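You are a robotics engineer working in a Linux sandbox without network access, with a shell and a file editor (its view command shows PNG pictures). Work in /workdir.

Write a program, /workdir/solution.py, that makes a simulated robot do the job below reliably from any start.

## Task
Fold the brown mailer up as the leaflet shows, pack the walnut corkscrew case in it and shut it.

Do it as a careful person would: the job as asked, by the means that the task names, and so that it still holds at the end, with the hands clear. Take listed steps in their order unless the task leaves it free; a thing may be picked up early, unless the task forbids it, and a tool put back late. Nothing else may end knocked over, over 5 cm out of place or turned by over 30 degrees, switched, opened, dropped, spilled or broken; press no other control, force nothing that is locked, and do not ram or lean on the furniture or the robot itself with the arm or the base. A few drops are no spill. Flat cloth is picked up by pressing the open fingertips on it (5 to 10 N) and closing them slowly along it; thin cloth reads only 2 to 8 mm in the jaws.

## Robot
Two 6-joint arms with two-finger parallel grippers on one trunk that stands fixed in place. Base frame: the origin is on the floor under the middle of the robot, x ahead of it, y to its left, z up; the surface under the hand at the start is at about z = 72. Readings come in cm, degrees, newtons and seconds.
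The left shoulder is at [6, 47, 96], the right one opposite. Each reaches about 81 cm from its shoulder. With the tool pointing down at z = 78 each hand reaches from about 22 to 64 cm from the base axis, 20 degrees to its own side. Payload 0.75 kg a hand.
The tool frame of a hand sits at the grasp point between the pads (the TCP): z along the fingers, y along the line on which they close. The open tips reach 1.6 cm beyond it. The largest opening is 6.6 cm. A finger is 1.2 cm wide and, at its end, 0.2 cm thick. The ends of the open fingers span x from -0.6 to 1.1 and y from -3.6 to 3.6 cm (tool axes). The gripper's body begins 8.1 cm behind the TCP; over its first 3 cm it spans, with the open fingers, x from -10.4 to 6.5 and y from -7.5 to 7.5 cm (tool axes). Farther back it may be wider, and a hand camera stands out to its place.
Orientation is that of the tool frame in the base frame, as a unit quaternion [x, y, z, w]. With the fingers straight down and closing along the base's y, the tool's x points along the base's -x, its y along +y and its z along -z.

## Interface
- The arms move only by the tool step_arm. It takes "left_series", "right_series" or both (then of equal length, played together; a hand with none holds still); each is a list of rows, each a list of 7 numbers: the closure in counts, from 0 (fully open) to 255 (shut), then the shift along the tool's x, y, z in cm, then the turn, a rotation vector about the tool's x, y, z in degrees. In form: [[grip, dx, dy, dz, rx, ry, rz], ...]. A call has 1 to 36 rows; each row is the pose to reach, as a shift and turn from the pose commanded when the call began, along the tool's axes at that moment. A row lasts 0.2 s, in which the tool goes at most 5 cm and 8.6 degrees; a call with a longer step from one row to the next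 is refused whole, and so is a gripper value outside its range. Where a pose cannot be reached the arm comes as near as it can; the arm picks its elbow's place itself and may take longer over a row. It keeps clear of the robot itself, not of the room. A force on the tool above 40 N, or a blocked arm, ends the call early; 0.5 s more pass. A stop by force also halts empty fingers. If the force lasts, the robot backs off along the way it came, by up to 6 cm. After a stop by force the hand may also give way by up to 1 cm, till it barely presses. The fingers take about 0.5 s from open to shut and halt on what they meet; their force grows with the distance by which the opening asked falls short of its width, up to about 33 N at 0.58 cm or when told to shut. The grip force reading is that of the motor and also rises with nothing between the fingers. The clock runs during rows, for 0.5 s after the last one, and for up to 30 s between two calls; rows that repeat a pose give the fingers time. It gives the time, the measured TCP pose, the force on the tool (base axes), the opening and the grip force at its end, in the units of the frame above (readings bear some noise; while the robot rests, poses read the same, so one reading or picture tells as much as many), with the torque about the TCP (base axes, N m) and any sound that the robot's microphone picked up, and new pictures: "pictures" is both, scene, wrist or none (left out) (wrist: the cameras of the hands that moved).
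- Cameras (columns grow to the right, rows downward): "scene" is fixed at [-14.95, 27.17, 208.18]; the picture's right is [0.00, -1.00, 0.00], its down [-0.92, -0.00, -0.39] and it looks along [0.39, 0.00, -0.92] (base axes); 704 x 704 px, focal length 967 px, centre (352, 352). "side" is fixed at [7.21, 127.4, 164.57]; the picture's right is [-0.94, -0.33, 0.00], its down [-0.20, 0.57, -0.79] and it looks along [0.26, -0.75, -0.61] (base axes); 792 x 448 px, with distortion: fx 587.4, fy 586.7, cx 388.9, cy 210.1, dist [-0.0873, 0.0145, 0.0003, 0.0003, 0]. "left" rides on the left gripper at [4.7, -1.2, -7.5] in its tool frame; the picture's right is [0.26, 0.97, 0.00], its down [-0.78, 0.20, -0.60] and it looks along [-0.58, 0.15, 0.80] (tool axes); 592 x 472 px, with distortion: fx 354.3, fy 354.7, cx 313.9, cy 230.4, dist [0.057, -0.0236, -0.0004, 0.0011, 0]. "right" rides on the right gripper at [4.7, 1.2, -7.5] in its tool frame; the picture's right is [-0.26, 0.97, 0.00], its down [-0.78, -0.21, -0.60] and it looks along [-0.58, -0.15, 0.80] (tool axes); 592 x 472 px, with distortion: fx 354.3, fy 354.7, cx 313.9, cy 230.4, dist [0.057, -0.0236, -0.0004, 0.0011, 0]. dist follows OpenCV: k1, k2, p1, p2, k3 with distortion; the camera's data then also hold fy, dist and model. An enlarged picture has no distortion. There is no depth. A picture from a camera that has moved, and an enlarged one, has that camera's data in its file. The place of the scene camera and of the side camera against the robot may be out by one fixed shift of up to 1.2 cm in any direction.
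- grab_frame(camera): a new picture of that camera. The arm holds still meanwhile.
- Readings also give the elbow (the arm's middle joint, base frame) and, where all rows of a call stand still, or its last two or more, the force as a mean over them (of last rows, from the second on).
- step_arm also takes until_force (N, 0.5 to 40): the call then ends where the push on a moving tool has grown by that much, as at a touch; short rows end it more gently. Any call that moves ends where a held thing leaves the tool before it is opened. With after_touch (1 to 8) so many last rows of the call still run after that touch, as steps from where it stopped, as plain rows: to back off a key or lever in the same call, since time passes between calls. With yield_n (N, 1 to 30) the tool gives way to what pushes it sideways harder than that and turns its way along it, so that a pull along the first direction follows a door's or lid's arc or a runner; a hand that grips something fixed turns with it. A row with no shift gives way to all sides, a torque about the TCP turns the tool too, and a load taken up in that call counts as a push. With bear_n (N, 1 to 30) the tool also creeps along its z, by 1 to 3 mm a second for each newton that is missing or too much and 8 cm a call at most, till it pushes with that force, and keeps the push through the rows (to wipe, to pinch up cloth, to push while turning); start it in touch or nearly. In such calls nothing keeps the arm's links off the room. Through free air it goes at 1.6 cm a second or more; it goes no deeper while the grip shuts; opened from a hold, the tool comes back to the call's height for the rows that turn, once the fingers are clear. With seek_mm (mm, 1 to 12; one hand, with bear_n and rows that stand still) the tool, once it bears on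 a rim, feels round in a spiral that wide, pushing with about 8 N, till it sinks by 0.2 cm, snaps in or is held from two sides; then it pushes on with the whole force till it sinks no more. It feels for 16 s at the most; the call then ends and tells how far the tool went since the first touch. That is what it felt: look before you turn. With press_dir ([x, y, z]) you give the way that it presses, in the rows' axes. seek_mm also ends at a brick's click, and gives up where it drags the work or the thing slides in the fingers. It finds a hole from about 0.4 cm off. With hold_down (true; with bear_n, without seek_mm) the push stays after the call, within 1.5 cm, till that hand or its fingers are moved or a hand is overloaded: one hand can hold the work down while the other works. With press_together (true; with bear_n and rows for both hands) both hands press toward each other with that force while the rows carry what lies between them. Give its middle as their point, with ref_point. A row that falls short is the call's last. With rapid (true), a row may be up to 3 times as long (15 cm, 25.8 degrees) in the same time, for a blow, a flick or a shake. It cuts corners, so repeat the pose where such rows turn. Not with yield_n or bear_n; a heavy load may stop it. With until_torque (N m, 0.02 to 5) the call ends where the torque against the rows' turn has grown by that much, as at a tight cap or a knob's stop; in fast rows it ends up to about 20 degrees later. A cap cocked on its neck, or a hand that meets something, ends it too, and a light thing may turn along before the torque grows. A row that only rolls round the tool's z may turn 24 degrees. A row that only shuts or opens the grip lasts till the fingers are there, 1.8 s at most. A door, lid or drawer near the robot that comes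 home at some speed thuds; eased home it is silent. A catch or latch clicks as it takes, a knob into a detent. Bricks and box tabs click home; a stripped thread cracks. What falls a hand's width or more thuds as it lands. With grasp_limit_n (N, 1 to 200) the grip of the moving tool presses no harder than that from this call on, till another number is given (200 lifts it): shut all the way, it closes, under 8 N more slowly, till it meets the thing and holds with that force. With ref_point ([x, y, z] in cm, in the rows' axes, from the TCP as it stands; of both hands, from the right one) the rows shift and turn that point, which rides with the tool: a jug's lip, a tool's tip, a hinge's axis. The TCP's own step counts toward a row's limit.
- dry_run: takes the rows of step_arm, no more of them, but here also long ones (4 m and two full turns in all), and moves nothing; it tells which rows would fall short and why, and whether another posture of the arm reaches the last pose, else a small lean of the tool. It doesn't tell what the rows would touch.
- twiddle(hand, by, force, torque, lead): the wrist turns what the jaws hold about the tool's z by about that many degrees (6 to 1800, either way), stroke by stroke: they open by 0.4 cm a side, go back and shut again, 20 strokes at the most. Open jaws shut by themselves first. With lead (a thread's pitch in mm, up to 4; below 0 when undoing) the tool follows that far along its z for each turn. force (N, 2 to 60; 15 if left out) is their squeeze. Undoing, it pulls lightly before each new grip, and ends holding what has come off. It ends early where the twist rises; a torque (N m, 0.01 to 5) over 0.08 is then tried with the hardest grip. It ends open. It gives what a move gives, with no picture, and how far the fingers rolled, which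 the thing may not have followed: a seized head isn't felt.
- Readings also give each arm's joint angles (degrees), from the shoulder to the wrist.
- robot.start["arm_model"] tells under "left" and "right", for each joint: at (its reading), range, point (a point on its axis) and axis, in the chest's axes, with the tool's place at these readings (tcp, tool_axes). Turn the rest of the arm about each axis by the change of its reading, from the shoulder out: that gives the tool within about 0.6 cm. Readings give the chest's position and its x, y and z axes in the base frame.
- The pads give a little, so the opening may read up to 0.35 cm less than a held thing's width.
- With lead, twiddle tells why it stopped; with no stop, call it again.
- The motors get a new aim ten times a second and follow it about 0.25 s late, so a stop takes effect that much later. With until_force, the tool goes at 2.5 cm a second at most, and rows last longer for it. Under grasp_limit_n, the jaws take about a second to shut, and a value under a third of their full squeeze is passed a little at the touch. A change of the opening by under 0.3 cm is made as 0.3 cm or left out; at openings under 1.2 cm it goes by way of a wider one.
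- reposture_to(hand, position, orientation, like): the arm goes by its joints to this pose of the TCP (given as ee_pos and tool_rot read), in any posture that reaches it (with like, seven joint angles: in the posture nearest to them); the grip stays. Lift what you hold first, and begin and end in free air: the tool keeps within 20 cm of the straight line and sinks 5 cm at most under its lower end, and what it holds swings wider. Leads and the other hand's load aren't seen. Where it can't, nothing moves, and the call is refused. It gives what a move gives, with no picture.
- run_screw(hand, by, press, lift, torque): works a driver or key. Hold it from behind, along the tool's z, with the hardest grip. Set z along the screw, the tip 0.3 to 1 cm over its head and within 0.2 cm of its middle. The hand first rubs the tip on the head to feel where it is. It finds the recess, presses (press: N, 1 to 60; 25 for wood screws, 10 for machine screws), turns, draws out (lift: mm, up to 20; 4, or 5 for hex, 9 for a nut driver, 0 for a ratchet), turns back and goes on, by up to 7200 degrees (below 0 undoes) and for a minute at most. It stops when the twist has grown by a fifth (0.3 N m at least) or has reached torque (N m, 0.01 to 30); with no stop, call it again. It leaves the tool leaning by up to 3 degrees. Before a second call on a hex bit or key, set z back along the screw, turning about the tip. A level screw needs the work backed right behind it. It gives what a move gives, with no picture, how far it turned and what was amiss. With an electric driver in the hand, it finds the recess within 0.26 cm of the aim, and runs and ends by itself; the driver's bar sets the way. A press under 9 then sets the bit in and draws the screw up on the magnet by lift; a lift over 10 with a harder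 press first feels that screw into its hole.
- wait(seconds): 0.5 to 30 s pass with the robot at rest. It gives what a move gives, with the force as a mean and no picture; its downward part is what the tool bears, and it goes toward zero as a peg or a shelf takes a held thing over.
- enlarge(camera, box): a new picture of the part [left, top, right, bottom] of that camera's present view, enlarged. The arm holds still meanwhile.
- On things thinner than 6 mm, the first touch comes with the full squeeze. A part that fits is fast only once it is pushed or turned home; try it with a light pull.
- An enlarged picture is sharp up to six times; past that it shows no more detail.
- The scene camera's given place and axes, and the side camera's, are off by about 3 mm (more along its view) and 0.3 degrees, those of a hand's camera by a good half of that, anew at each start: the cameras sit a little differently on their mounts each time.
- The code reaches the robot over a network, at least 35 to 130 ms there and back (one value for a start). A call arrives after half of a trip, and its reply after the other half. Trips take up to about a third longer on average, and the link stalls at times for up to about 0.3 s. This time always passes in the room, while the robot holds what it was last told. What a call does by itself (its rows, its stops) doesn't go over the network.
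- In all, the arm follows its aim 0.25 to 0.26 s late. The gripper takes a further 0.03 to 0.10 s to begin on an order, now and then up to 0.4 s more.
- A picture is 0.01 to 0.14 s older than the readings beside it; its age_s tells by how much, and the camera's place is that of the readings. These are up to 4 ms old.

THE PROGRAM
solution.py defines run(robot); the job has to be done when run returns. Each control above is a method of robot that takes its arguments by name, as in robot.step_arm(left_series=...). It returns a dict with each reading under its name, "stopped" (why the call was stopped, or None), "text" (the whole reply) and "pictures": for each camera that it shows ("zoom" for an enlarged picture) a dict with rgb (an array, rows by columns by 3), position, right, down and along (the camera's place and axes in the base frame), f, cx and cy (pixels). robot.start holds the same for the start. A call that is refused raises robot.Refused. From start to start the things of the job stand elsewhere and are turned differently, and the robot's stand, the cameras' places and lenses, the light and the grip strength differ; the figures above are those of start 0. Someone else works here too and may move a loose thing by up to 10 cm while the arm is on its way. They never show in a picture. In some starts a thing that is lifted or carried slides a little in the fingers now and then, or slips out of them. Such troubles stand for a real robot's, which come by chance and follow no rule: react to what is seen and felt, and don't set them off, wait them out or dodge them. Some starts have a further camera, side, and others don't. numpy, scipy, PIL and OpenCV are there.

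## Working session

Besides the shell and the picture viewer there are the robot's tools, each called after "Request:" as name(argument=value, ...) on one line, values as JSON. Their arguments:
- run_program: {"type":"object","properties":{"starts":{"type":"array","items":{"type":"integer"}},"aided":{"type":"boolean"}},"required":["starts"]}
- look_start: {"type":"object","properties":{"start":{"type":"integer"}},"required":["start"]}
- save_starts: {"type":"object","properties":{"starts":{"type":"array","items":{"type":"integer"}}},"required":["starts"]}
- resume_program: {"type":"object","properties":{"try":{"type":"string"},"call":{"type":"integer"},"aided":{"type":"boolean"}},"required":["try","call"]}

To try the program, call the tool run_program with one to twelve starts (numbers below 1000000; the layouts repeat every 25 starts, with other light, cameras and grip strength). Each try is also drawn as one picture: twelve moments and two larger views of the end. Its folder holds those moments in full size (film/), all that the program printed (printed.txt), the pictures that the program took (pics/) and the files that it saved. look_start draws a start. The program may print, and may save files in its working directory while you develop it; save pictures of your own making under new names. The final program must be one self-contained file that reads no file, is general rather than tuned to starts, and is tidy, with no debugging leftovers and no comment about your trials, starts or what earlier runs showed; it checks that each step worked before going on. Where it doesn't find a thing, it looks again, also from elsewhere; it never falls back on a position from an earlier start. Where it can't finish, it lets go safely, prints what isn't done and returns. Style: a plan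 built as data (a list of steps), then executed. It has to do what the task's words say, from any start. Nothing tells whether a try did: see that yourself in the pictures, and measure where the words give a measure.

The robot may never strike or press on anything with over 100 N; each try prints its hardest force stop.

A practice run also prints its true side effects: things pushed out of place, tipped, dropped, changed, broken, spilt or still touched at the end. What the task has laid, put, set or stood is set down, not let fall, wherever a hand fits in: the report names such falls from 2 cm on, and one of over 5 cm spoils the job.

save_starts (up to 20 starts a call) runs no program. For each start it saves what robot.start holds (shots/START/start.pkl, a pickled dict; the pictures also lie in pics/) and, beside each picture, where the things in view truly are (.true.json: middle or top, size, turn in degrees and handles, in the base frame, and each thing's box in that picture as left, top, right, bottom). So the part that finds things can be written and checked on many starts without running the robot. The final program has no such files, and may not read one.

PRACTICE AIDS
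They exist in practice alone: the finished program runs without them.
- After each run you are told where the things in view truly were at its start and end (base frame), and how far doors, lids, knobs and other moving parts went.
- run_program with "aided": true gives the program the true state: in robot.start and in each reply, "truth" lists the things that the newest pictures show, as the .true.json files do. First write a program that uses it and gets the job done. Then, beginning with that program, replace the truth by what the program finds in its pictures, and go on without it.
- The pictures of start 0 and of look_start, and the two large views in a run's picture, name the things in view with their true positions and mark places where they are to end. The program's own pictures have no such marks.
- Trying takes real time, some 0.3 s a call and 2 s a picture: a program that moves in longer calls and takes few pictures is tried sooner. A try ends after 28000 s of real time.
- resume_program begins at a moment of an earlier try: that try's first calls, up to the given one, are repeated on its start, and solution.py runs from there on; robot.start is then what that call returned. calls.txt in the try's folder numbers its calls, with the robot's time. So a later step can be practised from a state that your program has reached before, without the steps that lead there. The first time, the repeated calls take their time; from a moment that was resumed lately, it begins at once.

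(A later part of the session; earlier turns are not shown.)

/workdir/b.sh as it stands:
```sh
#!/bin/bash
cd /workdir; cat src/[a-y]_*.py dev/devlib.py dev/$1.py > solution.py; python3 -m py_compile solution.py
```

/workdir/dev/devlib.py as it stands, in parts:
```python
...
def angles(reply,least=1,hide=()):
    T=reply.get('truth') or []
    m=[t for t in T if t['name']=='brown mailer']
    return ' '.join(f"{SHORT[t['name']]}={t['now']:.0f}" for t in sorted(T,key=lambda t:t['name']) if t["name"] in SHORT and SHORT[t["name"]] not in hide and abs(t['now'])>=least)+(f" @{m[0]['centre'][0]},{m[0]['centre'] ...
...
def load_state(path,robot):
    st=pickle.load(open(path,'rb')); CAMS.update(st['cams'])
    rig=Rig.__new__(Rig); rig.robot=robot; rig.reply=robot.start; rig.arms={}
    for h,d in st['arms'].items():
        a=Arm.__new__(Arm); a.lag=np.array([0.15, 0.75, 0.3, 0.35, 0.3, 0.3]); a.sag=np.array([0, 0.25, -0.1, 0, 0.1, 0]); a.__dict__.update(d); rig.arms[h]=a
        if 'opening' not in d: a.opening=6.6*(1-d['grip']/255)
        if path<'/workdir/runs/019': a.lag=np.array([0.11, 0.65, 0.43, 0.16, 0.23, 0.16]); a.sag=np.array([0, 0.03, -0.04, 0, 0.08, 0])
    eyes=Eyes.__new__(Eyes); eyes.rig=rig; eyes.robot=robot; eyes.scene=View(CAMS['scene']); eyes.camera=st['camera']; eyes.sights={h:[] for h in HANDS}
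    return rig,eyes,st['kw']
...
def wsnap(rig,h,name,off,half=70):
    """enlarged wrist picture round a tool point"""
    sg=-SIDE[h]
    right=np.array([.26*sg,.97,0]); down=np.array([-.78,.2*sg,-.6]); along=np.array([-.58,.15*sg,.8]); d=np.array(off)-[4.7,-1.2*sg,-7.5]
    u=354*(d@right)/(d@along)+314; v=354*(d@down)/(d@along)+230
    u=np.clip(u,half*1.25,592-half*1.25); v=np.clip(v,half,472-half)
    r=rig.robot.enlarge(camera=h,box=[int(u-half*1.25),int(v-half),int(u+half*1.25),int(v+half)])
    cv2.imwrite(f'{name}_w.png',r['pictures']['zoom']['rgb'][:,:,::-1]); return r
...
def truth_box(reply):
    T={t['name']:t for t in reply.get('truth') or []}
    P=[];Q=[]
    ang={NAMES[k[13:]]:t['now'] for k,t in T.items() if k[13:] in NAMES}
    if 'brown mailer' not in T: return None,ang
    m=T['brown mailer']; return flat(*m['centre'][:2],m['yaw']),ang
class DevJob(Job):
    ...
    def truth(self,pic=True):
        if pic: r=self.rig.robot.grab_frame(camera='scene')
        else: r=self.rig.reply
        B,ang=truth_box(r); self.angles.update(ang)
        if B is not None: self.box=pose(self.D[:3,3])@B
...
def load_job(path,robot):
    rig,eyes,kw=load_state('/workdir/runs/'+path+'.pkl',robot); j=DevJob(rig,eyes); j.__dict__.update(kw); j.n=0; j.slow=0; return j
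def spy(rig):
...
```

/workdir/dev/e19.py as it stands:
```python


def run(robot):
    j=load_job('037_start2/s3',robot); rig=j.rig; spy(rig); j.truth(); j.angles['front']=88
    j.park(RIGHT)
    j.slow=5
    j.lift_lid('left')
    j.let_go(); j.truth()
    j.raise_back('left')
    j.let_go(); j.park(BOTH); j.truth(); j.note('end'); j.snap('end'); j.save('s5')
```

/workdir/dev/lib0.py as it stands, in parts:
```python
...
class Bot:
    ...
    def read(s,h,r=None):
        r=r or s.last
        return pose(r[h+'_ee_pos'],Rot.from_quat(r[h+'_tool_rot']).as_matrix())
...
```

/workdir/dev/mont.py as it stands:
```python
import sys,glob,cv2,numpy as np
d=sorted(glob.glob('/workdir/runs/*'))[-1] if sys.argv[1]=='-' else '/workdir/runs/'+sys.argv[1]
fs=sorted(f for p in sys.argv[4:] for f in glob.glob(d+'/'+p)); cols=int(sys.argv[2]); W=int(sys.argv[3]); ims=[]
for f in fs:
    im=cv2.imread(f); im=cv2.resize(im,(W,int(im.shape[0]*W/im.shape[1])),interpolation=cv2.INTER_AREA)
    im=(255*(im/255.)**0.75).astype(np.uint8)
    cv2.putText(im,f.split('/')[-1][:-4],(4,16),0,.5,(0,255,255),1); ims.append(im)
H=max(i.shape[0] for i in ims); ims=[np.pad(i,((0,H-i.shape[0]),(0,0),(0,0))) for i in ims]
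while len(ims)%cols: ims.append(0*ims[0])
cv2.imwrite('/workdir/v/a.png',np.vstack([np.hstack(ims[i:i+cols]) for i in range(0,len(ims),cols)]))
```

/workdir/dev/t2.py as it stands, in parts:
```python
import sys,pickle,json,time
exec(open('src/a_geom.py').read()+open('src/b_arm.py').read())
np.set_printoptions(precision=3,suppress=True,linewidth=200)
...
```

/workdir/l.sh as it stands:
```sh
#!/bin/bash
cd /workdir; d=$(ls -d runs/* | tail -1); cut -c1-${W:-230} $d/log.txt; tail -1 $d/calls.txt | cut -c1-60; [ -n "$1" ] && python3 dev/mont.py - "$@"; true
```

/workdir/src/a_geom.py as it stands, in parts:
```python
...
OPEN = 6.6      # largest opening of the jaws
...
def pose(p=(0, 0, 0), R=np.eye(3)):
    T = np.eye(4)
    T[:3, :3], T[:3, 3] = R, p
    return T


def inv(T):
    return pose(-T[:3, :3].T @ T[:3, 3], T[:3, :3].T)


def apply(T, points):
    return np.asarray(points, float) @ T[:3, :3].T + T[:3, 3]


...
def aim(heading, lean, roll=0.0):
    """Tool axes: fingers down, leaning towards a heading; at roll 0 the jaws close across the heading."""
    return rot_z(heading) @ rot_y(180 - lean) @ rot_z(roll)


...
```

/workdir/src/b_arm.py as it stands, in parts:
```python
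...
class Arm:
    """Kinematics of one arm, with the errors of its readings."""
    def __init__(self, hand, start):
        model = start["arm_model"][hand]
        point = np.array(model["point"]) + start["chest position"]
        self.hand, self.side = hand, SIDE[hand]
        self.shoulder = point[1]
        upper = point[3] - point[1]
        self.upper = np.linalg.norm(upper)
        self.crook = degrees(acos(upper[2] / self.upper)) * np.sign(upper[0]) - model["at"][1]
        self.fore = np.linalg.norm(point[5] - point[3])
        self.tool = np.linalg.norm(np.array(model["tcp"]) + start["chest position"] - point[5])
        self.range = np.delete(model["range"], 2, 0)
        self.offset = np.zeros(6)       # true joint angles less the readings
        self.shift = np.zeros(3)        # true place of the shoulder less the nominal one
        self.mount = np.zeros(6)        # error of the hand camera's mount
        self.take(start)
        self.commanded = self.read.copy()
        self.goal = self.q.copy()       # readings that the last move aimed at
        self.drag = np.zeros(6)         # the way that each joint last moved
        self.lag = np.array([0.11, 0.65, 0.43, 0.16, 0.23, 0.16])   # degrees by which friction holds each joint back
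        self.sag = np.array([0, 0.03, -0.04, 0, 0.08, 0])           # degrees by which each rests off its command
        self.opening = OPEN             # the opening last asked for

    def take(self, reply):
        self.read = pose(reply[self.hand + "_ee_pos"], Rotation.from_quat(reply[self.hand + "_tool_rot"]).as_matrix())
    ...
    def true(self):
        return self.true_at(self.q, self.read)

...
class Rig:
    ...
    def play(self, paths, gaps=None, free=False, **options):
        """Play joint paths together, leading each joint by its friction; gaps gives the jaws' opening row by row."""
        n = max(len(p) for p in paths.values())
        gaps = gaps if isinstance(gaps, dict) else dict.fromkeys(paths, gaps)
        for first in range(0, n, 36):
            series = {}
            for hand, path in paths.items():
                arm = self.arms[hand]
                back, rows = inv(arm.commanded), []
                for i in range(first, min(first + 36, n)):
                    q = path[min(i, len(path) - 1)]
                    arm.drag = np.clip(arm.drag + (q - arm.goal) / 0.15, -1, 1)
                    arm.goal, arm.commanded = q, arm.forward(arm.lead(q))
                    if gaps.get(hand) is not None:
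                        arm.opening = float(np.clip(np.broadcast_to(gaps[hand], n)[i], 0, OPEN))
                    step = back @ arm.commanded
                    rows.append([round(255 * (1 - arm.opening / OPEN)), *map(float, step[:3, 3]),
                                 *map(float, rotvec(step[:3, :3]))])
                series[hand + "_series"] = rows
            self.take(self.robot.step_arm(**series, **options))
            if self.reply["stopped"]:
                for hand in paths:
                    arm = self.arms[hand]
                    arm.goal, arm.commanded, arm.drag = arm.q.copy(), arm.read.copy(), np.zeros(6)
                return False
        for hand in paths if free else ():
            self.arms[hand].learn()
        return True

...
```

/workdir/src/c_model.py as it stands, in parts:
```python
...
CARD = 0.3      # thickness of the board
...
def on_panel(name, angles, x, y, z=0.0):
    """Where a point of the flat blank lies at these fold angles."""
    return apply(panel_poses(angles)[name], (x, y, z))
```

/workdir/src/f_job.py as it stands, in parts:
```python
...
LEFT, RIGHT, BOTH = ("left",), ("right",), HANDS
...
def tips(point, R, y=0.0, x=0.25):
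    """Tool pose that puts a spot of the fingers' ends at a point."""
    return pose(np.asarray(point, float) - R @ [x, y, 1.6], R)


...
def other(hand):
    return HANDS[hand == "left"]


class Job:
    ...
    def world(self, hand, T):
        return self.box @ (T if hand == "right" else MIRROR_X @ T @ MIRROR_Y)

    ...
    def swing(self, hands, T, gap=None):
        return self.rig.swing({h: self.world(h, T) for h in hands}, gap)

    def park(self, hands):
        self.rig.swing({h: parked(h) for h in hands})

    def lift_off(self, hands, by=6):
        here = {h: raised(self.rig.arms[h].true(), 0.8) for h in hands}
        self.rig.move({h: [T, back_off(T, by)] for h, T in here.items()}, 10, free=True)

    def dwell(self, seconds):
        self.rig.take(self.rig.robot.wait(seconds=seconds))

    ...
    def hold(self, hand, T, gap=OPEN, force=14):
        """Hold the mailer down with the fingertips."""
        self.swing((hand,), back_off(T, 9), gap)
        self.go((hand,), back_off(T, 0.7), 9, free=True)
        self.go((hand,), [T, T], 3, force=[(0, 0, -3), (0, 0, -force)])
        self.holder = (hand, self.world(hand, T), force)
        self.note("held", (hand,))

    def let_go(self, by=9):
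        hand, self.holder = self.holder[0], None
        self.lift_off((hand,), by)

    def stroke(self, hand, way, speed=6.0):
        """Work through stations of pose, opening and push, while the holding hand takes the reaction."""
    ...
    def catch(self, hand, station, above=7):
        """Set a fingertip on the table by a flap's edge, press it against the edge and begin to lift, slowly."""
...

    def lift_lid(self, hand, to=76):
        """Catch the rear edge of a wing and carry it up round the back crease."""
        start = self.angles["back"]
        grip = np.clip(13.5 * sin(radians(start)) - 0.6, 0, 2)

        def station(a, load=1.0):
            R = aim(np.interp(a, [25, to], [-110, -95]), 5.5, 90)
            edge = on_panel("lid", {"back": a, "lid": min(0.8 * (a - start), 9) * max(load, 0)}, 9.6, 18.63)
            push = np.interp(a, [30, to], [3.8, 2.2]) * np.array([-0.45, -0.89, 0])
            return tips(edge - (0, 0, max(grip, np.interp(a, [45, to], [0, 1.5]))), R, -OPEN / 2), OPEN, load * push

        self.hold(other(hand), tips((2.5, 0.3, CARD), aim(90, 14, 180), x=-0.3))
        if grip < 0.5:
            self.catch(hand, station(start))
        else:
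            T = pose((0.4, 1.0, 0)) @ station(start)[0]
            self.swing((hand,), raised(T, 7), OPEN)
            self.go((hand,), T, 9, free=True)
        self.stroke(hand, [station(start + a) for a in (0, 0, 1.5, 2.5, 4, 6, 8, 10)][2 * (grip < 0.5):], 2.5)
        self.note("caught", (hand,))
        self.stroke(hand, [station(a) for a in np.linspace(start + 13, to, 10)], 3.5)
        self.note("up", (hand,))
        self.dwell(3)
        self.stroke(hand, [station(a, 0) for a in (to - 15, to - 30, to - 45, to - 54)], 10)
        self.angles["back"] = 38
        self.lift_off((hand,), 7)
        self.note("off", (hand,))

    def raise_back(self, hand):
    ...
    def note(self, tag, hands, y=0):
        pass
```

```bash
cd /workdir; sed -n '/def catch/,/def raise_front/p;/def lift_lid/,/def raise_back/p' dev/f_job_friction.py; grep -l "" runs/0[23]*/log.txt | while read f; do echo "== $f"; grep -E "caught| up | k[0-9]+ .*B=" $f | head -8 | cut -c1-150; done | head -90
```

```text
    def catch(self, hand, station, above=7):
        """Set a fingertip on the table by a flap's edge and press it against the edge."""
        T, gap, push = station
        outside = pose(-1.0 * unit(push * np.array([1, 1, 0]))) @ T
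        self.swing((hand,), raised(outside, above), gap)
        self.go((hand,), raised(outside, 0.5), 9, free=True)
        self.go((hand,), outside, 3, force=(0, 0, -4))
        self.stroke(hand, [(T, gap, 0.4 * push - [0, 0, 2.5])] + [(T, gap, push - [0, 0, 2])] * 3, 3)
        self.note("caught", (hand,))

    def start_front(self, hand, tilt=50):
        """Pinch the front wall between its crease and its edge, and tilt the hand."""
        hands, wide, press = (hand,), 6.2, (0, 0, -10)

        def pinned(angle, gap, inside=0.0):
            return tips((4.5, inside - 5.15, CARD), aim(90, -angle, 90), gap / 2 + 0.2)

        T = pinned(-2.5, wide, 0.75)
        self.swing(hands, raised(T, 7), wide)
        self.go(hands, raised(T, 0.5), 9, free=True)
        self.go(hands, T, 3, force=(0, 0, -5))
        self.go(hands, [pinned(-2.5, 4.45)] * 5, 3, 0, force=press, grasp_limit_n=20)
        self.note("pinched", hands)
        gap = self.rig.arms[hand].gap
        self.go(hands, [pinned(a, gap) for a in np.linspace(-2.5, tilt, 7)[1:]], 6, force=press)
        self.note("tilted", hands)
        self.dwell(4)
        self.go(hands, [pinned(a, gap) for a in (42, 30)], 6, force=press)
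        self.note("eased", hands)
        self.go(hands, [pinned(30, 5.5, 0.2)] * 3, 3, 5.5, force=(0, 0, -2), grasp_limit_n=200)
        self.note("opened", hands)
        self.go(hands, [raised(pinned(30, 5.5), 1), raised(pinned(15, 5.5), 7)], 9, OPEN, free=True)
        self.angles["front"] = 26
        self.note("off", hands)

    def raise_front(self, hand):
    def lift_lid(self, hand, to=78):
        """Catch the far edge of a wing with one fingertip and carry it up round the back crease."""
        def station(a, load=1.0):
            R = aim(np.interp(a, [25, to], [-110, -95]), 5.5, 90)
            edge = on_panel("lid", {"back": a, "lid": 0.85 * min(a, 16)}, 9.2, 18.78)
            push = np.interp(a, [20, to], [6.5, 2.5]) * np.array([-0.42, -0.91, 0])
            return tips(edge - (0, 0, np.interp(a, [35, to], [0, 1.5])), R, -OPEN / 2), OPEN, load * push

        self.hold(other(hand), tips((2.5, 0.5, CARD), aim(90, 18, 180), x=-0.3))
        self.catch(hand, station(0))
        self.stroke(hand, [station(a) for a in np.r_[np.linspace(0, 24, 7)[1:], np.linspace(24, to, 9)[1:]]], 7)
        self.note("up", (hand,))
        self.dwell(4)
        self.stroke(hand, [station(a, 0) for a in (to - 15, to - 30, to - 45, to - 56)], 10)
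        self.angles["back"] = 38
        self.lift_off((hand,), 7)
        self.note("off", (hand,))

    def raise_back(self, hand):
== runs/020_start2/log.txt
95s k1 r tip [ 3.67 -8.81  1.16] miss [-0.47 -1.01 -0.21] gap 4.22 F [-16.   4.  -8.] B=2 lid=2 @[35.8, 6.3, 72.6] -87.0 t4  
96s k2 r tip [ 3.86 -8.71  1.74] miss [-0.29 -1.01 -0.19] gap 4.22 F [-8.  1. -8.] B=2 lid=3 @[35.8, 6.2, 72.9] -86.0 t5  
97s k3 r tip [ 3.98 -8.6   2.21] miss [-0.2  -1.06 -0.26] gap 4.24 F [ 2. -4. -8.] B=3 lid=4 @[35.9, 6.1, 73.1] -86.0 t7  
98s k4 r tip [ 3.96 -8.57  2.58] miss [-0.21 -1.23 -0.37] gap 4.24 F [ 1. -4. -8.] B=4 lid=4 @[35.9, 6.1, 73.3] -86.0 t8  
123s k0 r tip [ 9.11 18.74  2.09] miss [1.3  1.38 0.03] gap 4.23 F [-10.  21. -10.] B=5 lid=4 @[36.4, 6.6, 72.1] -89.0 t0  
== runs/021_start2/log.txt
86s caught L tip(-3.90 -7.82 0.13) miss(0.10 -0.95 0.04) rot(-0.4 0.6 -1.9) g5.06  @[34.7, 6.3, 72.1] -88.0 t0  
95s up L tip(-3.61 -5.85 2.00) miss(0.39 -0.23 -0.37) rot(3.3 -0.1 -3.3) g4.34 F=44 @[35.6, 5.9, 72.1] -89.0 t0  
113s caught R tip(10.24 6.77 0.10) miss(0.24 0.16 0.01) rot(0.0 -0.2 -0.3) g4.54 F=20 @[35.8, 5.8, 72.2] -91.0 t0  
116s k2 R tip(10.38 6.77 0.38) miss(0.38 0.18 -0.19) rot(-0.5 0.1 -1.3) g3.77 B=7 F=20 @[35.4, 5.5, 72.1] -91.0 t0  
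123s up R tip(11.00 4.80 0.30) miss(1.00 -0.65 -1.95) rot(-3.5 0.3 -2.4) g0.0 F=20 @[35.5, 5.0, 72.2] -92.0 t0  
== runs/022_start2/log.txt
83s caught L tip(-4.25 -7.13 2.87) miss(-0.25 -0.08 2.73) rot(0.4 0.6 0.0) g5.92/5.81 J0 F5  @[32.5, 4.1, 72.2] -88.0 t0  
== runs/023_start2/log.txt
85s caught L tip(-3.99 -7.42 0.13) miss(0.01 -0.37 -0.01) rot(-0.3 0.2 -0.4) g5.86/5.81 J0 F17  @[34.6, 4.4, 72.1] -87.0 t0  
== runs/024_start2/log.txt
85s caught L tip(-4.06 -7.45 0.14) miss(-0.06 0.13 -0.05) rot(0.2 -0.0 -0.1) g4.46/0.00 J20 F16  @[34.8, 4.4, 72.2] -87.0 t0  
== runs/025_start2/log.txt
85s caught 0 L tip(-3.97 -7.61 0.16) miss(0.03 -0.04 -0.03) rot(0.2 -0.2 -0.2) g4.49/0.00 J19 F15  @[34.6, 4.5, 72.2] -86.0 t0  
102s caught 35 L tip(-3.88 -7.95 0.30) miss(0.12 -0.62 -0.00) rot(-0.2 0.5 -0.6) g3.64/0.00 J19 F20 B=-1 F=11 lo=2 ro=1 @[34.7, 4.1, 72.8] -86.0 t8  
120s caught 90 L tip(-3.76 -6.99 0.27) miss(0.24 -1.49 -0.03) rot(-0.4 0.6 -1.2) g0.0/0.00 J0 F2 B=-2 F=9 lfe=1 lo=1 ro=1 @[34.8, 3.6, 72.9] -89.0 t9 
122s k0 L tip(-3.69 -6.91 0.27) miss(0.31 -1.56 -0.05) rot(-0.6 0.6 -1.7) g0.0/0.00 J0 F27 B=-2 F=9 lfe=1 lo=1 ro=1 @[34.8, 3.6, 73.0] -88.0 t9  
123s k2 L tip(-3.69 -6.89 0.29) miss(0.31 -1.54 -0.06) rot(-0.7 0.4 -2.1) g0.0/0.00 J0 F26 B=-2 F=9 lfe=1 lo=1 ro=1 @[34.8, 3.6, 73.0] -88.0 t9  
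124s k4 L tip(-3.69 -6.84 0.31) miss(0.31 -1.51 -0.07) rot(-0.1 0.3 -2.4) g0.0/0.00 J0 F27 B=-2 F=9 lfe=1 lo=1 ro=1 @[34.9, 3.6, 73.0] -88.0 t9  
152s k0 L tip(-7.88 15.13 3.10) miss(0.20 -0.30 0.01) rot(-1.4 -1.4 0.6) g6.6/6.60 J0 F29 B=7 F=15 lfe=1 lw=4 lid=6 ro=1 @[34.9, 3.8, 72.1] -86.0 t0  
154s k2 L tip(-7.84 14.25 5.82) miss(0.24 -0.32 0.08) rot(-1.5 -1.5 0.8) g6.6/6.60 J0 F26 B=14 F=15 lfe=1 lw=4 lid=13 ro=1 @[34.9, 3.8, 72.1] -86.0 t0
== runs/026_start2/log.txt
== runs/027_start2/log.txt
== runs/028_start2/log.txt
93s caught L miss(0.2 -0.0 0.1) g6.6 F13 H(0.5 -0.2 -0.1) F17  @34.5,4.3 -86 t0  
144s caught L miss(-0.1 -0.2 0.1) g6.6 F17 H(-0.1 0.0 -0.0) F9  @34.4,4.3 -86 t0  
148s up L miss(0.5 -0.9 -0.2) g6.6 F17 H(-0.0 -0.1 -0.1) F11 B=3 @34.3,4.2 -85 t0  
179s k0 L miss(0.4 -0.6 -0.0) g6.6 F19 H(0.2 -0.0 -0.2) F18 B=3 @34.2,4.1 -85 t0  
181s k5 L miss(0.2 -0.7 -0.2) g5.0 F17 H(0.2 -0.0 -0.2) F18 B=3 @34.2,4.1 -85 t0  
183s k10 L miss(-0.1 -0.3 -0.2) g4.1 F5 H(0.2 -0.0 -0.2) F14 B=3 @34.2,4.1 -85 t0  
196s k0 L miss(-0.2 -0.1 -0.1) g5.9 F15 H(0.2 -0.0 -0.2) F16 B=3 @34.2,4.1 -85 t0  
197s k5 L miss(-0.2 -0.1 -0.2) g6.6 F15 H(0.2 -0.0 -0.2) F16 B=3 @34.2,4.1 -85 t0  
== runs/029_start2/log.txt
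== runs/030_start2/log.txt
157s caught L miss(0.0 -0.5 0.1) g6.6 F9 H(-0.0 0.1 -0.0) F12 F=78 @35.4,3.8 -85 t0  
161s up L miss(0.5 -0.4 0.0) g6.6 F17 H(0.2 0.2 -0.1) F15 B=75 F=77 lw=4 lid=10 @34.8,3.0 -83 t0  
192s k0 L miss(0.2 -0.3 0.1) g6.6 F20 H(0.2 -0.0 -0.2) F17 B=64 F=77 lid=5 @34.6,2.9 -83 t0  
194s k5 L miss(0.1 -0.3 -0.0) g5.0 F18 H(0.2 -0.0 -0.2) F16 B=101 F=77 lid=8 @34.6,2.9 -83 t0  
196s k10 L miss(-0.1 -0.1 -0.1) g4.0 F6 H(0.2 -0.0 -0.2) F16 B=135 F=77 lid=9 @34.6,2.9 -83 t0  
209s k0 L miss(-0.1 0.1 -0.1) g6.0 F15 H(0.2 -0.0 -0.2) F16 B=79 F=77 @34.6,2.9 -83 t0  
210s k5 L miss(-0.1 0.1 -0.2) g6.6 F18 H(0.2 -0.0 -0.2) F15 B=79 F=77 @34.6,2.9 -83 t0  
== runs/031_start2/log.txt
236s k0 L miss(0.2 -0.2 0.1) g1.3 F14 H(0.0 0.1 -0.1) F14 B=80 F=77 lbe=44 @34.5,2.8 -83 t0  
237s k4 L miss(0.1 -0.2 0.1) g1.3 F9 H(0.0 0.1 -0.1) F16 B=80 F=77 lbe=85 @34.5,2.8 -83 t0  
238s k8 L miss(-0.2 0.2 0.0) g1.3 F10 H(0.0 0.0 -0.1) F15 B=72 F=77 lbe=128 @34.5,2.8 -83 t0  
253s k0 L miss(0.3 -0.0 0.2) g1.3 F9 H(0.2 -0.0 -0.1) F17 B=71 F=79 lbe=76 lfe=39 @34.5,2.6 -83 t0  
254s k4 L miss(0.4 -0.5 0.3) g1.3 F11 H(0.2 -0.0 -0.1) F21 B=71 F=73 lbe=76 lfe=89 @34.5,2.6 -83 t0  
256s k8 L miss(0.5 -1.0 0.2) g1.3 F10 H(0.2 -0.0 -0.1) F14 B=71 F=70 lbe=76 lfe=146 @34.5,2.6 -83 t0  
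== runs/032_start2/log.txt
334s caught L miss(0.2 0.2 0.1) g6.6 F13 H(0.3 0.0 -0.1) F18 B=70 F=72 lbe=76 lfe=86 rbe=81 rfe=84 @34.4,2.7 -83 t0  
338s up L miss(0.2 0.2 0.1) g6.6 F12 H(0.2 0.0 -0.1) F12 B=70 F=72 lbe=76 lfe=86 rbe=81 rfe=84 @34.4,2.8 -83 t0  
351s up L miss(0.2 -0.1 0.1) g2.0 F10 H(0.3 -0.0 -0.1) F15 B=70 F=72 lbe=76 lfe=86 rbe=81 rfe=84 @34.3,2.8 -83 t0  
== runs/033_start2/log.txt
334s caught L miss(0.2 0.3 0.1) g6.6 F6 H(0.2 -0.0 -0.1) F17 B=70 F=72 lbe=76 lfe=86 rbe=81 rfe=84 @34.4,2.7 -83 t0  
== runs/034_start2/log.txt
334s caught L miss(0.4 0.4 0.1) g6.6 F5 H(0.2 0.1 -0.1) F7 B=70 F=72 lbe=76 lfe=86 @34.4,2.6 -83 t0  
== runs/035_start2/log.txt
334s caught L miss(0.3 0.2 0.1) g6.6 F8 H(0.2 0.0 -0.1) F13 B=70 F=72 lbe=76 lfe=86 @34.4,2.6 -83 t0  
339s up L miss(0.3 0.2 0.3) g6.6 F13 H(0.2 0.1 -0.1) F13 B=70 F=72 lbe=76 lfe=86 li=14 lo=8 lt=48 @34.4,2.6 -83 t0  
== runs/036_start2/log.txt
334s caught L miss(0.2 0.3 0.1) g6.6 F12 H(0.1 -0.0 -0.1) F13 B=70 F=72 lbe=76 lfe=86 @34.4,2.7 -83 t0  
339s up L miss(0.7 0.1 0.3) g6.6 F11 H(0.1 -0.0 -0.1) F13 B=70 F=72 lbe=76 lfe=86 lt=11 @34.4,2.7 -83 t0  
== runs/037_start2/log.txt
155s caught L miss(-0.1 -0.2 0.1) g6.6 F21 H(-0.2 0.1 -0.0) F9 F=88 lfe=-16 rfe=-16 @34.7,4.1 -86 t0  
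160s up L miss(0.6 -1.0 -0.2) g6.6 F17 H(0.1 0.1 -0.1) F12 F=88 lfe=-16 rfe=-16 @34.5,3.7 -85 t0  
== runs/038_start2/log.txt
177s up L miss(0.6 -0.6 -0.1) g6.6 F16 H(-0.1 -0.2 -0.1) F14 F=82 lfe=-16 rfe=-16 @34.5,4.2 -85 t0  
== runs/039_start2/log.txt
```

```bash
cd /workdir; python3 - <<'E'
s=open('src/b_arm.py').read()
s=s.replace('''        self.opening = OPEN             # the opening last asked for
''','''        self.opening = OPEN             # the opening last asked for
        self.braced = False             # while the hand holds the work down, its joints are not led anew
''')
s=s.replace('''                    arm.drag = np.clip(arm.drag + (q - arm.goal) / 0.15, -1, 1)
''','''                    if not arm.braced:
                        arm.drag = np.clip(arm.drag + (q - arm.goal) / 0.15, -1, 1)
''')
open('src/b_arm.py','w').write(s)
s=open('src/f_job.py').read()
s=s.replace('''        self.holder = (hand, self.world(hand, T), force)
''','''        self.holder = (hand, self.world(hand, T), force)
        self.rig.arms[hand].braced = True
''')
s=s.replace('''        hand, self.holder = self.holder[0], None
''','''        hand, self.holder = self.holder[0], None
        self.rig.arms[hand].braced = False
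''')
open('src/f_job.py','w').write(s)
s=open('dev/devlib.py').read()
s=s.replace("a=Arm.__new__(Arm); ","a=Arm.__new__(Arm); a.braced=False; ")
open('dev/devlib.py','w').write(s)
E
cat > dev/e20.py <<'E'


def run(robot):
    j=load_job('037_start2/s3',robot); rig=j.rig; spy(rig); j.truth(); j.angles['front']=88
    rng=np.random.default_rng(2); j.hide=('F','lfe','rfe','lw')
    j.park(RIGHT); hand='left'
    def hgt(r):
        a=truth_box(r)[1]; return round(on_panel('lid',a,9.6,18.63)[2]+1.9*sin(radians(a.get('left wing',0))),2)
    def trial(F,lean,pics):
        E=pose(rng.uniform(-1,1,3)*[.25,.25,.1])
        def station(a,load=1):
            edge = on_panel("lid", {"back": a, "lid": 0.8 * a}, 9.6, 18.63)
            return E@tips(edge, aim(-110, lean, 90), -OPEN / 2), OPEN, load*F*np.array([-0.45, -0.89, 0])
        def rep(tag):
            t=apply(inv(j.box)@rig.arms[hand].true(),(.25,3.3,1.6)); j.note(f'F{F} lean{lean} {tag} tip-edge {t[2]-hgt(rig.reply):.2f}',(hand,))
            if pics: j.n+=1; wsnap(rig,hand,f'{j.n:02d}',(.25,3.3,1.6),40)
        j.catch(hand,station(0),4); rep('c')
        j.stroke(hand,[station(a) for a in (1.5,2.5,4,6)],2.5); rep('6')
        j.stroke(hand,[station(a) for a in (8,10,12,14.5)],2.5); rep('14')
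        j.dwell(3); rep('w')
        j.stroke(hand,[station(14.5,-.5)],5); j.lift_off((hand,),2); j.truth(False)
    j.swing((hand,),pose((14,14,12),aim(-110,0,90)),OPEN)
    j.hold(other(hand), tips((2.5, 0.3, CARD), aim(90, 14, 180), x=-0.3))
    for F,lean,pics in ((6,5.5,1),(6,5.5,0),(6,12,1),(6,2,0),(7.5,5.5,0),(4.5,5.5,0)): trial(F,lean,pics)
    j.park((hand,)); j.let_go(); j.truth()
E
./b.sh e20; python3 dev/fake.py | tail -3
```

```text
F4.5 lean5.5 c tip-edge 0.11 l[ 38 61 51  5 74 -39] hh=4.7 low=5.8 plat=4.6
F4.5 lean5.5 6 tip-edge 2.00 l[ 38 59 52  5 75 -39] hh=5.0 low=5.9
F4.5 lean5.5 14 tip-edge 4.92 l[ 38 54 55  5 76 -39] hh=5.3 low=5.9
```

Request:
resume_program(try="037_start2", call=73, aided=true)

```text
start 2: the program ran to its end; ended at 260 s after 65 calls; force stops 0; side effects: none; picture: runs/041_start2/film.png
truly, at the start (base frame, cm): brown mailer middle [29.2, 1.5, 72.1], turned -78.0 degrees; walnut corkscrew case middle [58.2, -10.7, 73.4], turned 57.0 degrees; brown mailer inside top [29.6, 1.6, 72.3], turned -78.0 degrees; brown mailer right inner wall middle [32.7, -14.8, 72.1], turned to 0.0 degrees (shut 90.0, open 0.0); brown mailer right wall top middle [32.1, -12.2, 72.1], turned to 0.0 degrees (shut 90.0, open 0.0); brown mailer left lid wing middle [42.0, 13.9, 72.1], turned to 0.0 degrees (shut 90.0, open 0.0); brown mailer left back ear middle [34.2, 13.5, 72.1], turned to 0.0 degrees (shut 90.0, open 0.0); brown mailer right outer wall middle [31.6, -9.5, 72.1], turned to -0.0 degrees (shut 90.0, open 0.0); brown mailer right back ear middle [38.7, -7.4, 72.1], turned to 0.0 degrees (shut 90.0, open 0.0); brown mailer lid middle [43.8, 4.6, 72.1], turned to -0.0 degrees (shut 90.0, open 0.0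); brown mailer back wall middle [36.6, 3.1, 72.1], turned to -0.0 degrees (shut 90.0, open 0.0); brown mailer tuck flap middle [50.7, 6.1, 72.1], turned to 0.0 degrees (shut 90.0, open 0.0); brown mailer left outer wall middle [26.9, 12.5, 72.1], turned to -0.0 degrees (shut 90.0, open 0.0); brown mailer right front ear middle [24.2, -10.5, 72.1], turned to -0.0 degrees (shut 90.0, open 0.0); brown mailer right lid wing middle [45.9, -4.5, 72.1], turned to 0.0 degrees (shut 90.0, open 0.0); brown mailer left wall top middle [26.3, 15.2, 72.1], turned to -0.0 degrees (shut 90.0, open 0.0)
truly, at the end (base frame, cm): brown mailer middle [34.3, 3.9, 72.1], turned -85.0 degrees; walnut corkscrew case middle [58.2, -10.7, 73.4], turned 57.0 degrees; brown mailer inside top [34.7, 3.9, 72.3], turned -85.0 degrees; brown mailer front wall middle [29.1, 3.4, 74.5], turned to 87.6 degrees (shut 90.0, open 0.0); brown mailer right front ear middle [29.4, -7.2, 74.4], turned to -15.9 degrees (shut 90.0, open 0.0); brown mailer right outer wall middle [35.3, -7.3, 72.2], turned to 0.5 degrees (shut 90.0, open 0.0); brown mailer back wall middle [41.8, 4.6, 72.2], turned to 0.5 degrees (shut 90.0, open 0.0); brown mailer left front ear middle [27.5, 13.9, 74.4], turned to -15.9 degrees (shut 90.0, open 0.0); brown mailer right wall top middle [35.6, -10.1, 72.2], turned to 0.4 degrees (shut 90.0, open 0.0); brown mailer right back ear middle [42.7, -6.1, 72.2], turned to 0.4 degrees (shut 90.0, open 0.0); brown mailer left outer wall middle [33.3, 15.1, 72.2], turned to 0.4 degrees (shut 90.0, open 0.0); brown mailer right inner wall middle [35.8, -12.7, 72.2], turned to 0.0 degrees (shut 90.0, open 0.0); brown mailer left back ear middle [40.7, 15.2, 72.2], turned to 0.5 degrees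 (shut 90.0, open 0.0); brown mailer left wall top middle [33.0, 17.8, 72.2], turned to 0.4 degrees (shut 90.0, open 0.0); brown mailer lid middle [49.2, 5.2, 72.2], turned to -0.7 degrees (shut 90.0, open 0.0); brown mailer right lid wing middle [50.1, -4.1, 72.2], turned to 0.2 degrees (shut 90.0, open 0.0)
truly, parts that move: brown mailer right inner wall turns from 90 (shut) to 0 (open) degrees: 0 at the start, 0 to 0 on the way, 0 at the end; brown mailer right wall top turns from 90 (shut) to 0 (open) degrees: 0 at the start, 0 to 0.4 on the way, 0.4 at the end; brown mailer left lid wing turns from 90 (shut) to 0 (open) degrees: 0 at the start, -0.1 to 9.3 on the way, 0.3 at the end; brown mailer left back ear turns from 90 (shut) to 0 (open) degrees: 0 at the start, 0 to 0.5 on the way, 0.5 at the end; brown mailer right outer wall turns from 90 (shut) to 0 (open) degrees: -0 at the start, -0 to 0.7 on the way, 0.5 at the end; brown mailer right back ear turns from 90 (shut) to 0 (open) degrees: 0 at the start, 0 to 0.5 on the way, 0.4 at the end; brown mailer lid turns from 90 (shut) to 0 (open) degrees: -0 at the start, -0.8 to 13.5 on the way, -0.7 at the end; brown mailer back wall turns from 90 (shut) to 0 (open) degrees: -0 at the start, -0 to 13.6 on the way, 0.5 at the end
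```

```bash
cd /workdir; ./l.sh 4 330 '*_w.png'
```

```text
150s held R miss(-0.0 -0.1 -0.1) g6.6 F21  @34.8,4.2 -86 t0  
157s F6 lean5.5 c tip-edge -0.03 L miss(-0.3 -0.1 -0.0) g6.6 F12 H(-0.0 -0.2 -0.1) F19  @34.7,4.1 -86 t0  
159s F6 lean5.5 6 tip-edge -0.03 L miss(-0.2 -0.0 0.0) g6.6 F26 H(-0.0 -0.2 -0.1) F19 B=6 lid=5 @34.7,4.1 -86 t0  
161s F6 lean5.5 14 tip-edge -0.01 L miss(-0.2 -0.1 0.1) g6.6 F25 H(-0.0 -0.2 -0.1) F19 B=13 lid=12 @34.7,4.1 -86 t0  
165s F6 lean5.5 w tip-edge -0.02 L miss(-0.2 -0.1 0.2) g6.6 F21 H(-0.0 -0.2 -0.1) F18 B=14 lid=12 @34.7,4.1 -86 t0  
175s F6 lean5.5 c tip-edge -0.03 L miss(-0.2 -0.1 0.2) g6.6 F17 H(0.1 -0.4 -0.1) F24  @34.6,4.0 -86 t0  
176s F6 lean5.5 6 tip-edge -0.02 L miss(-0.2 -0.1 0.0) g6.6 F27 H(0.1 -0.4 -0.1) F24 B=5 lid=5 @34.6,4.0 -86 t0  
179s F6 lean5.5 14 tip-edge -0.04 L miss(-0.1 -0.1 0.0) g6.6 F25 H(0.1 -0.4 -0.1) F22 B=13 lid=12 @34.6,4.0 -86 t0  
182s F6 lean5.5 w tip-edge -0.02 L miss(-0.2 -0.1 0.1) g6.6 F17 H(0.1 -0.4 -0.1) F23 B=13 lid=12 @34.6,4.0 -86 t0  
192s F6 lean12 c tip-edge 0.02 L miss(-0.3 0.0 0.2) g6.6 F32 H(0.0 -0.4 -0.1) F22  @34.5,4.0 -85 t0  
194s F6 lean12 6 tip-edge 0.02 L miss(-0.3 0.1 0.1) g6.6 F28 H(0.0 -0.4 -0.1) F21 B=5 lid=5 @34.5,4.0 -85 t0  
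196s F6 lean12 14 tip-edge -0.03 L miss(-0.3 0.0 0.1) g6.6 F27 H(0.0 -0.4 -0.1) F21 B=12 lid=12 @34.5,4.0 -85 t0  
200s F6 lean12 w tip-edge -0.00 L miss(-0.3 -0.0 0.2) g6.6 F23 H(0.0 -0.4 -0.1) F20 B=13 lid=13 @34.5,4.0 -85 t0  
209s F6 lean2 c tip-edge -0.04 L miss(-0.3 -0.2 0.1) g6.6 F10 H(0.0 -0.5 -0.1) F23  @34.4,4.0 -85 t0  
211s F6 lean2 6 tip-edge -0.02 L miss(-0.3 -0.2 -0.1) g6.6 F25 H(-0.0 -0.5 -0.1) F22 B=5 lid=4 @34.4,4.0 -85 t0  
214s F6 lean2 14 tip-edge -0.05 L miss(-0.3 -0.2 -0.1) g6.6 F24 H(-0.0 -0.5 -0.1) F23 B=12 lid=12 @34.4,4.0 -85 t0  
217s F6 lean2 w tip-edge -0.06 L miss(-0.3 -0.2 -0.0) g6.6 F21 H(-0.0 -0.5 -0.1) F22 B=12 lid=12 @34.4,4.0 -85 t0  
227s F7.5 lean5.5 c tip-edge 0.00 L miss(-0.2 -0.2 0.3) g6.6 F12 H(-0.1 -0.5 -0.1) F25  @34.4,4.0 -85 t0  
229s F7.5 lean5.5 6 tip-edge -0.01 L miss(-0.2 -0.2 0.1) g6.6 F26 H(-0.1 -0.5 -0.1) F24 B=5 lid=5 @34.4,4.0 -85 t0  
231s F7.5 lean5.5 14 tip-edge -0.04 L miss(-0.2 -0.2 0.2) g6.6 F24 H(-0.1 -0.5 -0.1) F25 B=12 lid=13 @34.4,4.0 -85 t0  
235s F7.5 lean5.5 w tip-edge -0.05 L miss(-0.2 -0.3 0.3) g6.6 F21 H(-0.1 -0.5 -0.1) F23 B=12 lid=14 @34.4,4.0 -85 t0  
244s F4.5 lean5.5 c tip-edge -0.01 L miss(-0.0 -0.3 0.1) g6.6 F10 H(-0.0 -0.6 -0.1) F20  @34.3,4.0 -85 t0  
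246s F4.5 lean5.5 6 tip-edge -0.02 L miss(-0.0 -0.3 -0.0) g6.6 F26 H(-0.0 -0.6 -0.1) F21 B=6 lid=5 @34.3,4.0 -85 t0  
248s F4.5 lean5.5 14 tip-edge -0.05 L miss(-0.0 -0.3 -0.0) g6.6 F24 H(-0.0 -0.6 -0.1) F21 B=13 lid=12 @34.3,4.0 -85 t0  
252s F4.5 lean5.5 w tip-edge -0.02 L miss(-0.0 -0.3 0.1) g6.6 F19 H(-0.0 -0.5 -0.1) F21 B=14 lid=12 @34.3,4.0 -85 t0  
138 259.6 s grab_frame
```

```bash
cd /workdir; python3 - <<'E'
s=open('src/f_job.py').read()
s=s.replace('''min(0.8 * (a - start), 9) * max(load, 0)}''','''min(0.9 * (a - start), 13) * max(load, 0)}''')
s=s.replace('''push = np.interp(a, [30, to], [3.8, 2.2])''','''push = np.interp(a, [30, to], [6.5 - grip, 2.5])''')
s=s.replace('''(0, 0, 1.5, 2.5, 4, 6, 8, 10)][2 * (grip < 0.5):], 2.5)
        self.note("caught", (hand,))
        self.stroke(hand, [station(a) for a in np.linspace(start + 13, to, 10)], 3.5)''','''(1.5, 2.5, 4, 6, 8, 10, 12, 15, 18, 21, 25)], 2.5)
        self.note("caught", (hand,))
        self.stroke(hand, [station(a) for a in np.linspace(start + 25, to, 9)[1:]], 5)''')
open('src/f_job.py','w').write(s)
E
./b.sh e19; python3 dev/fake.py | tail -3
```

```text
over    l[ 58 30 100 24 56 -53] low=3.8 plat=3.9 card=2.4(tuck) fing=0.1(lid) Hcard=1.6(right wing)
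off     l[ 45 29 66  7 82 -50] low=3.8 plat=5.8 card=5.9 fing=2.0(lid) Hcard=1.6(right wing)
end     r[ 32 -18 112  2 85  1] low=4.6 card=4.0 fing=3.3
```

Request:
resume_program(try="037_start2", call=73, aided=true)

```text
start 2: the program ran to its end; ended at 225 s after 38 calls; force stops 0; side effects: none; picture: runs/042_start2/film.png
truly, at the start (base frame, cm): brown mailer middle [29.2, 1.5, 72.1], turned -78.0 degrees; walnut corkscrew case middle [58.2, -10.7, 73.4], turned 57.0 degrees; brown mailer inside top [29.6, 1.6, 72.3], turned -78.0 degrees; brown mailer right inner wall middle [32.7, -14.8, 72.1], turned to 0.0 degrees (shut 90.0, open 0.0); brown mailer right wall top middle [32.1, -12.2, 72.1], turned to 0.0 degrees (shut 90.0, open 0.0); brown mailer left lid wing middle [42.0, 13.9, 72.1], turned to 0.0 degrees (shut 90.0, open 0.0); brown mailer left back ear middle [34.2, 13.5, 72.1], turned to 0.0 degrees (shut 90.0, open 0.0); brown mailer right outer wall middle [31.6, -9.5, 72.1], turned to -0.0 degrees (shut 90.0, open 0.0); brown mailer right back ear middle [38.7, -7.4, 72.1], turned to 0.0 degrees (shut 90.0, open 0.0); brown mailer lid middle [43.8, 4.6, 72.1], turned to -0.0 degrees (shut 90.0, open 0.0); brown mailer back wall middle [36.6, 3.1, 72.1], turned to -0.0 degrees (shut 90.0, open 0.0); brown mailer tuck flap middle [50.7, 6.1, 72.1], turned to 0.0 degrees (shut 90.0, open 0.0); brown mailer left outer wall middle [26.9, 12.5, 72.1], turned to -0.0 degrees (shut 90.0, open 0.0); brown mailer right front ear middle [24.2, -10.5, 72.1], turned to -0.0 degrees (shut 90.0, open 0.0); brown mailer right lid wing middle [45.9, -4.5, 72.1], turned to 0.0 degrees (shut 90.0, open 0.0); brown mailer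 left wall top middle [26.3, 15.2, 72.1], turned to -0.0 degrees (shut 90.0, open 0.0)
truly, at the end (base frame, cm): brown mailer middle [34.6, 3.9, 72.2], turned -86.0 degrees; walnut corkscrew case middle [58.2, -10.7, 73.4], turned 57.0 degrees; brown mailer inside top [35.0, 3.9, 72.4], turned -86.0 degrees; brown mailer left inner wall middle [33.4, 20.4, 72.2], turned to -0.0 degrees (shut 90.0, open 0.0); brown mailer left front ear middle [28.0, 14.0, 74.5], turned to -15.9 degrees (shut 90.0, open 0.0); brown mailer left wall top middle [33.5, 17.8, 72.2], turned to 0.4 degrees (shut 90.0, open 0.0); brown mailer left outer wall middle [33.7, 15.1, 72.2], turned to 0.1 degrees (shut 90.0, open 0.0); grooved oak batten middle [43.0, 59.0, 81.1], turned -90.0 degrees; brown mailer right inner wall middle [35.8, -12.7, 72.2], turned to 0.1 degrees (shut 90.0, open 0.0); brown mailer left back ear middle [41.2, 15.1, 72.2], turned to 0.4 degrees (shut 90.0, open 0.0); brown mailer right front ear middle [29.5, -7.2, 74.5], turned to -15.9 degrees (shut 90.0, open 0.0); brown mailer right wall top middle [35.6, -10.1, 72.2], turned to -0.1 degrees (shut 90.0, open 0.0); grooved oak batten middle [50.0, 59.0, 81.1], turned -90.0 degrees; oval beech biscuit middle [24.9, 61.6, 73.7], turned -90.0 degrees; brown mailer right outer wall middle [35.4, -7.4, 72.2], turned to 0.0 degrees (shut 90.0, open 0.0); brown mailer front wall middle [29.4, 3.5, 74.6], turned to 87.7 degrees (shut 90.0, open 0.0)
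truly, parts that move: brown mailer right inner wall turns from 90 (shut) to 0 (open) degrees: 0 at the start, 0 to 0.2 on the way, 0.1 at the end; brown mailer right wall top turns from 90 (shut) to 0 (open) degrees: 0 at the start, -0.1 to 0.4 on the way, -0.1 at the end; brown mailer left lid wing turns from 90 (shut) to 0 (open) degrees: 0 at the start, -0.1 to 5.4 on the way, -0.1 at the end; brown mailer left back ear turns from 90 (shut) to 0 (open) degrees: 0 at the start, 0 to 0.4 on the way, 0.4 at the end; brown mailer right outer wall turns from 90 (shut) to 0 (open) degrees: -0 at the start, -0.1 to 0.5 on the way, 0 at the end; brown mailer right back ear turns from 90 (shut) to 0 (open) degrees: 0 at the start, 0 to 0.4 on the way, 0.4 at the end; brown mailer lid turns from 90 (shut) to 0 (open) degrees: -0 at the start, -1.2 to 6.3 on the way, -1.2 at the end; brown mailer back wall turns from 90 (shut) to 0 (open) degrees: -0 at the start, -0 to 7.1 on the way, 1.8 at the end
```

```bash
cd /workdir; ./l.sh
```

```text
149s held R miss(-0.0 -0.2 -0.1) g6.6 F15 F=88 lfe=-16 rfe=-16 @34.8,4.1 -86 t0  
155s k0 L miss(-0.1 -0.2 0.2) g6.6 F12 H(-0.0 -0.2 -0.1) F18 F=88 lfe=-16 rfe=-16 @34.7,4.1 -86 t0  
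157s k5 L miss(-0.1 -0.2 0.1) g6.6 F11 H(-0.0 -0.2 -0.1) F19 F=88 lfe=-16 rfe=-16 @34.7,4.1 -86 t0  
159s k0 L miss(-0.1 -0.1 -0.0) g6.6 F26 H(-0.0 -0.2 -0.1) F18 B=7 F=88 lfe=-16 lw=5 lid=6 rfe=-16 @34.7,4.1 -86 t0  
162s k5 L miss(1.2 -1.4 0.1) g6.6 F21 H(-0.0 -0.2 -0.1) F16 F=88 lfe=-16 rfe=-16 @34.7,4.1 -86 t0  
163s k10 L miss(2.5 -2.8 -0.1) g6.6 F23 H(-0.0 -0.2 -0.1) F17 F=88 lfe=-16 rfe=-16 @34.7,4.1 -86 t0  
163s caught L miss(2.5 -2.8 -0.1) g6.6 F23 H(-0.0 -0.2 -0.1) F17 F=88 lfe=-16 rfe=-16 @34.7,4.1 -86 t0  
166s k0 L miss(1.4 -1.5 -0.1) g6.6 F20 H(-0.1 -0.2 -0.1) F17 F=88 lfe=-16 rfe=-16 @34.7,4.1 -86 t0  
167s k5 L miss(0.8 -0.8 -0.1) g6.6 F16 H(-0.0 -0.2 -0.1) F16 F=88 lfe=-16 rfe=-16 @34.7,4.1 -86 t0  
167s up L miss(0.8 -0.8 -0.1) g6.6 F16 H(-0.0 -0.2 -0.1) F16 F=88 lfe=-16 rfe=-16 @34.7,4.1 -86 t0  
175s off H(-0.0 -0.2 -0.1) F15 F=88 lfe=-16 rfe=-16 @34.7,4.1 -86 t0  
190s held R miss(0.2 -0.0 -0.2) g6.6 F15 F=88 rfe=-16 @34.6,4.0 -86 t0  
196s k0 L miss(0.3 -0.9 -0.1) g6.6 F16 H(0.2 -0.0 -0.2) F16 F=88 rfe=-16 @34.6,4.0 -86 t0  
198s k5 L miss(0.3 -0.8 -0.2) g5.0 F17 H(0.2 -0.0 -0.2) F17 F=88 lfe=-16 rfe=-16 @34.6,4.0 -86 t0  
200s k10 L miss(-0.0 -0.5 -0.2) g4.2 F5 H(0.2 -0.0 -0.2) F17 F=88 lfe=-16 rfe=-16 @34.6,4.0 -86 t0  
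201s k15 L miss(-0.2 -0.2 -0.3) g4.2 F5 H(0.2 -0.0 -0.2) F17 F=88 lfe=-16 rfe=-16 @34.6,4.0 -86 t0  
201s over L miss(-0.2 -0.2 -0.3) g4.2 F5 H(0.2 -0.0 -0.2) F17 F=88 lfe=-16 rfe=-16 @34.6,4.0 -86 t0  
212s dwelt L miss(-0.3 -0.3 -0.5) g4.2 F3 H(0.2 -0.0 -0.2) F15 F=88 lfe=-16 rfe=-16 @34.6,4.0 -86 t0  
214s k0 L miss(-0.3 -0.1 -0.3) g5.2 F13 H(0.2 -0.0 -0.2) F16 F=88 lfe=-16 rfe=-16 @34.6,4.0 -86 t0  
215s k5 L miss(-0.2 -0.0 -0.1) g5.9 F15 H(0.2 -0.0 -0.2) F16 F=88 lfe=-16 rfe=-16 @34.6,4.0 -86 t0  
217s off H(0.2 -0.0 -0.2) F16 F=88 lfe=-16 rfe=-16 @34.6,4.0 -86 t0  
224s end R miss(32.7 -14.1 13.2) g6.6 F6 lfe=-16 rfe=-16 @34.6,3.9 -86 t1  
saved s5 t 225.0
111 225.0 s wait
```

```bash
cd /workdir; grep -n "" runs/042_start2/calls.txt | sed -n '82,90p' | cut -c1-700; ls runs/042_start2 runs/042_start2/film | head -40
```

```text
82:82 156.8 s step_arm
83:83 159.1 s step_arm
84:84 161.9 s step_arm
85:85 162.9 s step_arm
86:86 165.6 s step_arm
87:87 167.4 s step_arm
88:88 171.0 s wait
89:89 173.7 s step_arm
90:90 175.3 s step_arm
runs/042_start2:
01end_side.png
calls.txt
film
film.png
log.txt
pics
printed.txt
s5.pkl
solution.py
spy.pkl

runs/042_start2/film:
00_135s.png
01_136s.png
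02_145s.png
03_155s.png
04_166s.png
05_175s.png
06_189s.png
07_200s.png
08_212s.png
09_224s.png
10_224s.png
11_225s.png
```

```bash
cd /workdir; python3 - <<'E'
s=open('src/f_job.py').read()
a=s.index('    def lift_lid('); b=s.index('    def raise_back(')
s=s[:a]+'''    def lift_lid(self, hand, to=76):
        """Lift a wing's rear edge by friction till the back crease stays open, then hook it deeper and carry it up."""
        def station(a, bend, push, depth=0.0):
            edge = on_panel("lid", {"back": a, "lid": bend}, 9.6, 18.63) - (0, 0, depth)
            R = aim(np.interp(a, [30, to], [-110, -95]), 5.5, 90)
            return tips(edge, R, -OPEN / 2), OPEN, push * np.array([-0.45, -0.89, 0])

        self.hold(other(hand), tips((2.5, 0.3, CARD), aim(90, 14, 180), x=-0.3))
        self.catch(hand, station(0, 0, 6.5))
        self.stroke(hand, [station(a, min(0.9 * a, 16), np.interp(a, [6, 14], [6.5, 9.5]))
                           for a in (1.5, 2.5, 4, 6, 8, 10, 12, 14, 16, 19, 22, 25, 28, 31)], 2.5)
        self.note("lifted", (hand,))
        self.dwell(2)
        clear = [(pose((0.4, 0.9, 0)) @ station(a, 0, 0, depth)[0], OPEN, (0, 0, 0)) for a, depth in ((14, 0), (10, 1.7))]
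        self.stroke(hand, [station(22, 8, 3), station(16, 3, 0)] + clear, 7)
        self.note("clear", (hand,))
        self.stroke(hand, [station(a, min(a - 10, 9), np.interp(a, [30, to], [4.5, 2.5]), 1.7) for a in (10, 10, 12, 15, *np.linspace(20, to, 9))], 5)
        self.note("up", (hand,))
        self.dwell(3)
        self.stroke(hand, [station(a, 0, 0, 1.7) for a in (to - 15, to - 30, to - 45, to - 54)], 10)
        self.angles["back"] = 38
        self.lift_off((hand,), 7)
        self.note("off", (hand,))

'''+s[b:]
open('src/f_job.py','w').write(s)
E
sed -i 's/j.slow=5/j.slow=4; j.hide=("lfe","rfe")/' dev/e19.py; ./b.sh e19; python3 dev/fake.py | tail -9
```

```text
held    r[ 63  56  67 -11  53 -113] low=5.9 plat=4.8 card=2.1(front) fing=1.2(front)
lifted  l[ 42 47 63  8 77 -37] hh=1.7 low=5.9 plat=5.3 card=5.6 fing=0.1(left wing) Hcard=2.7
clear   l[ 35 61 50  3 74 -40] hh=2.9 low=5.9 plat=5.3 fing=0.1(left wing) Hcard=2.7
up      l[ 45 32 83  4 71 -46] hh=2.9 low=5.9 plat=5.5 HH=2.8 card=2.7 fing=0.2(left wing) Hcard=1.8(lid)
off     l[ 36 51 50  3 84 -38] hh=3.6 low=5.9 plat=5.3 HH=4.1 card=2.2(tuck) fing=0.2(left wing) Hcard=2.7
held    r[ 40 38 109 48 27 85] low=3.8 plat=4.4 card=2.9 fing=1.5(front)
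over    l[ 58 30 100 24 56 -53] low=3.8 plat=3.9 card=2.4(tuck) fing=0.1(lid) Hcard=1.6(right wing)
off     l[ 45 29 66  7 82 -50] low=3.8 plat=5.8 card=5.9 fing=2.0(lid) Hcard=1.6(right wing)
end     r[ 32 -18 112  2 85  1] low=4.6 card=4.0 fing=3.3
```

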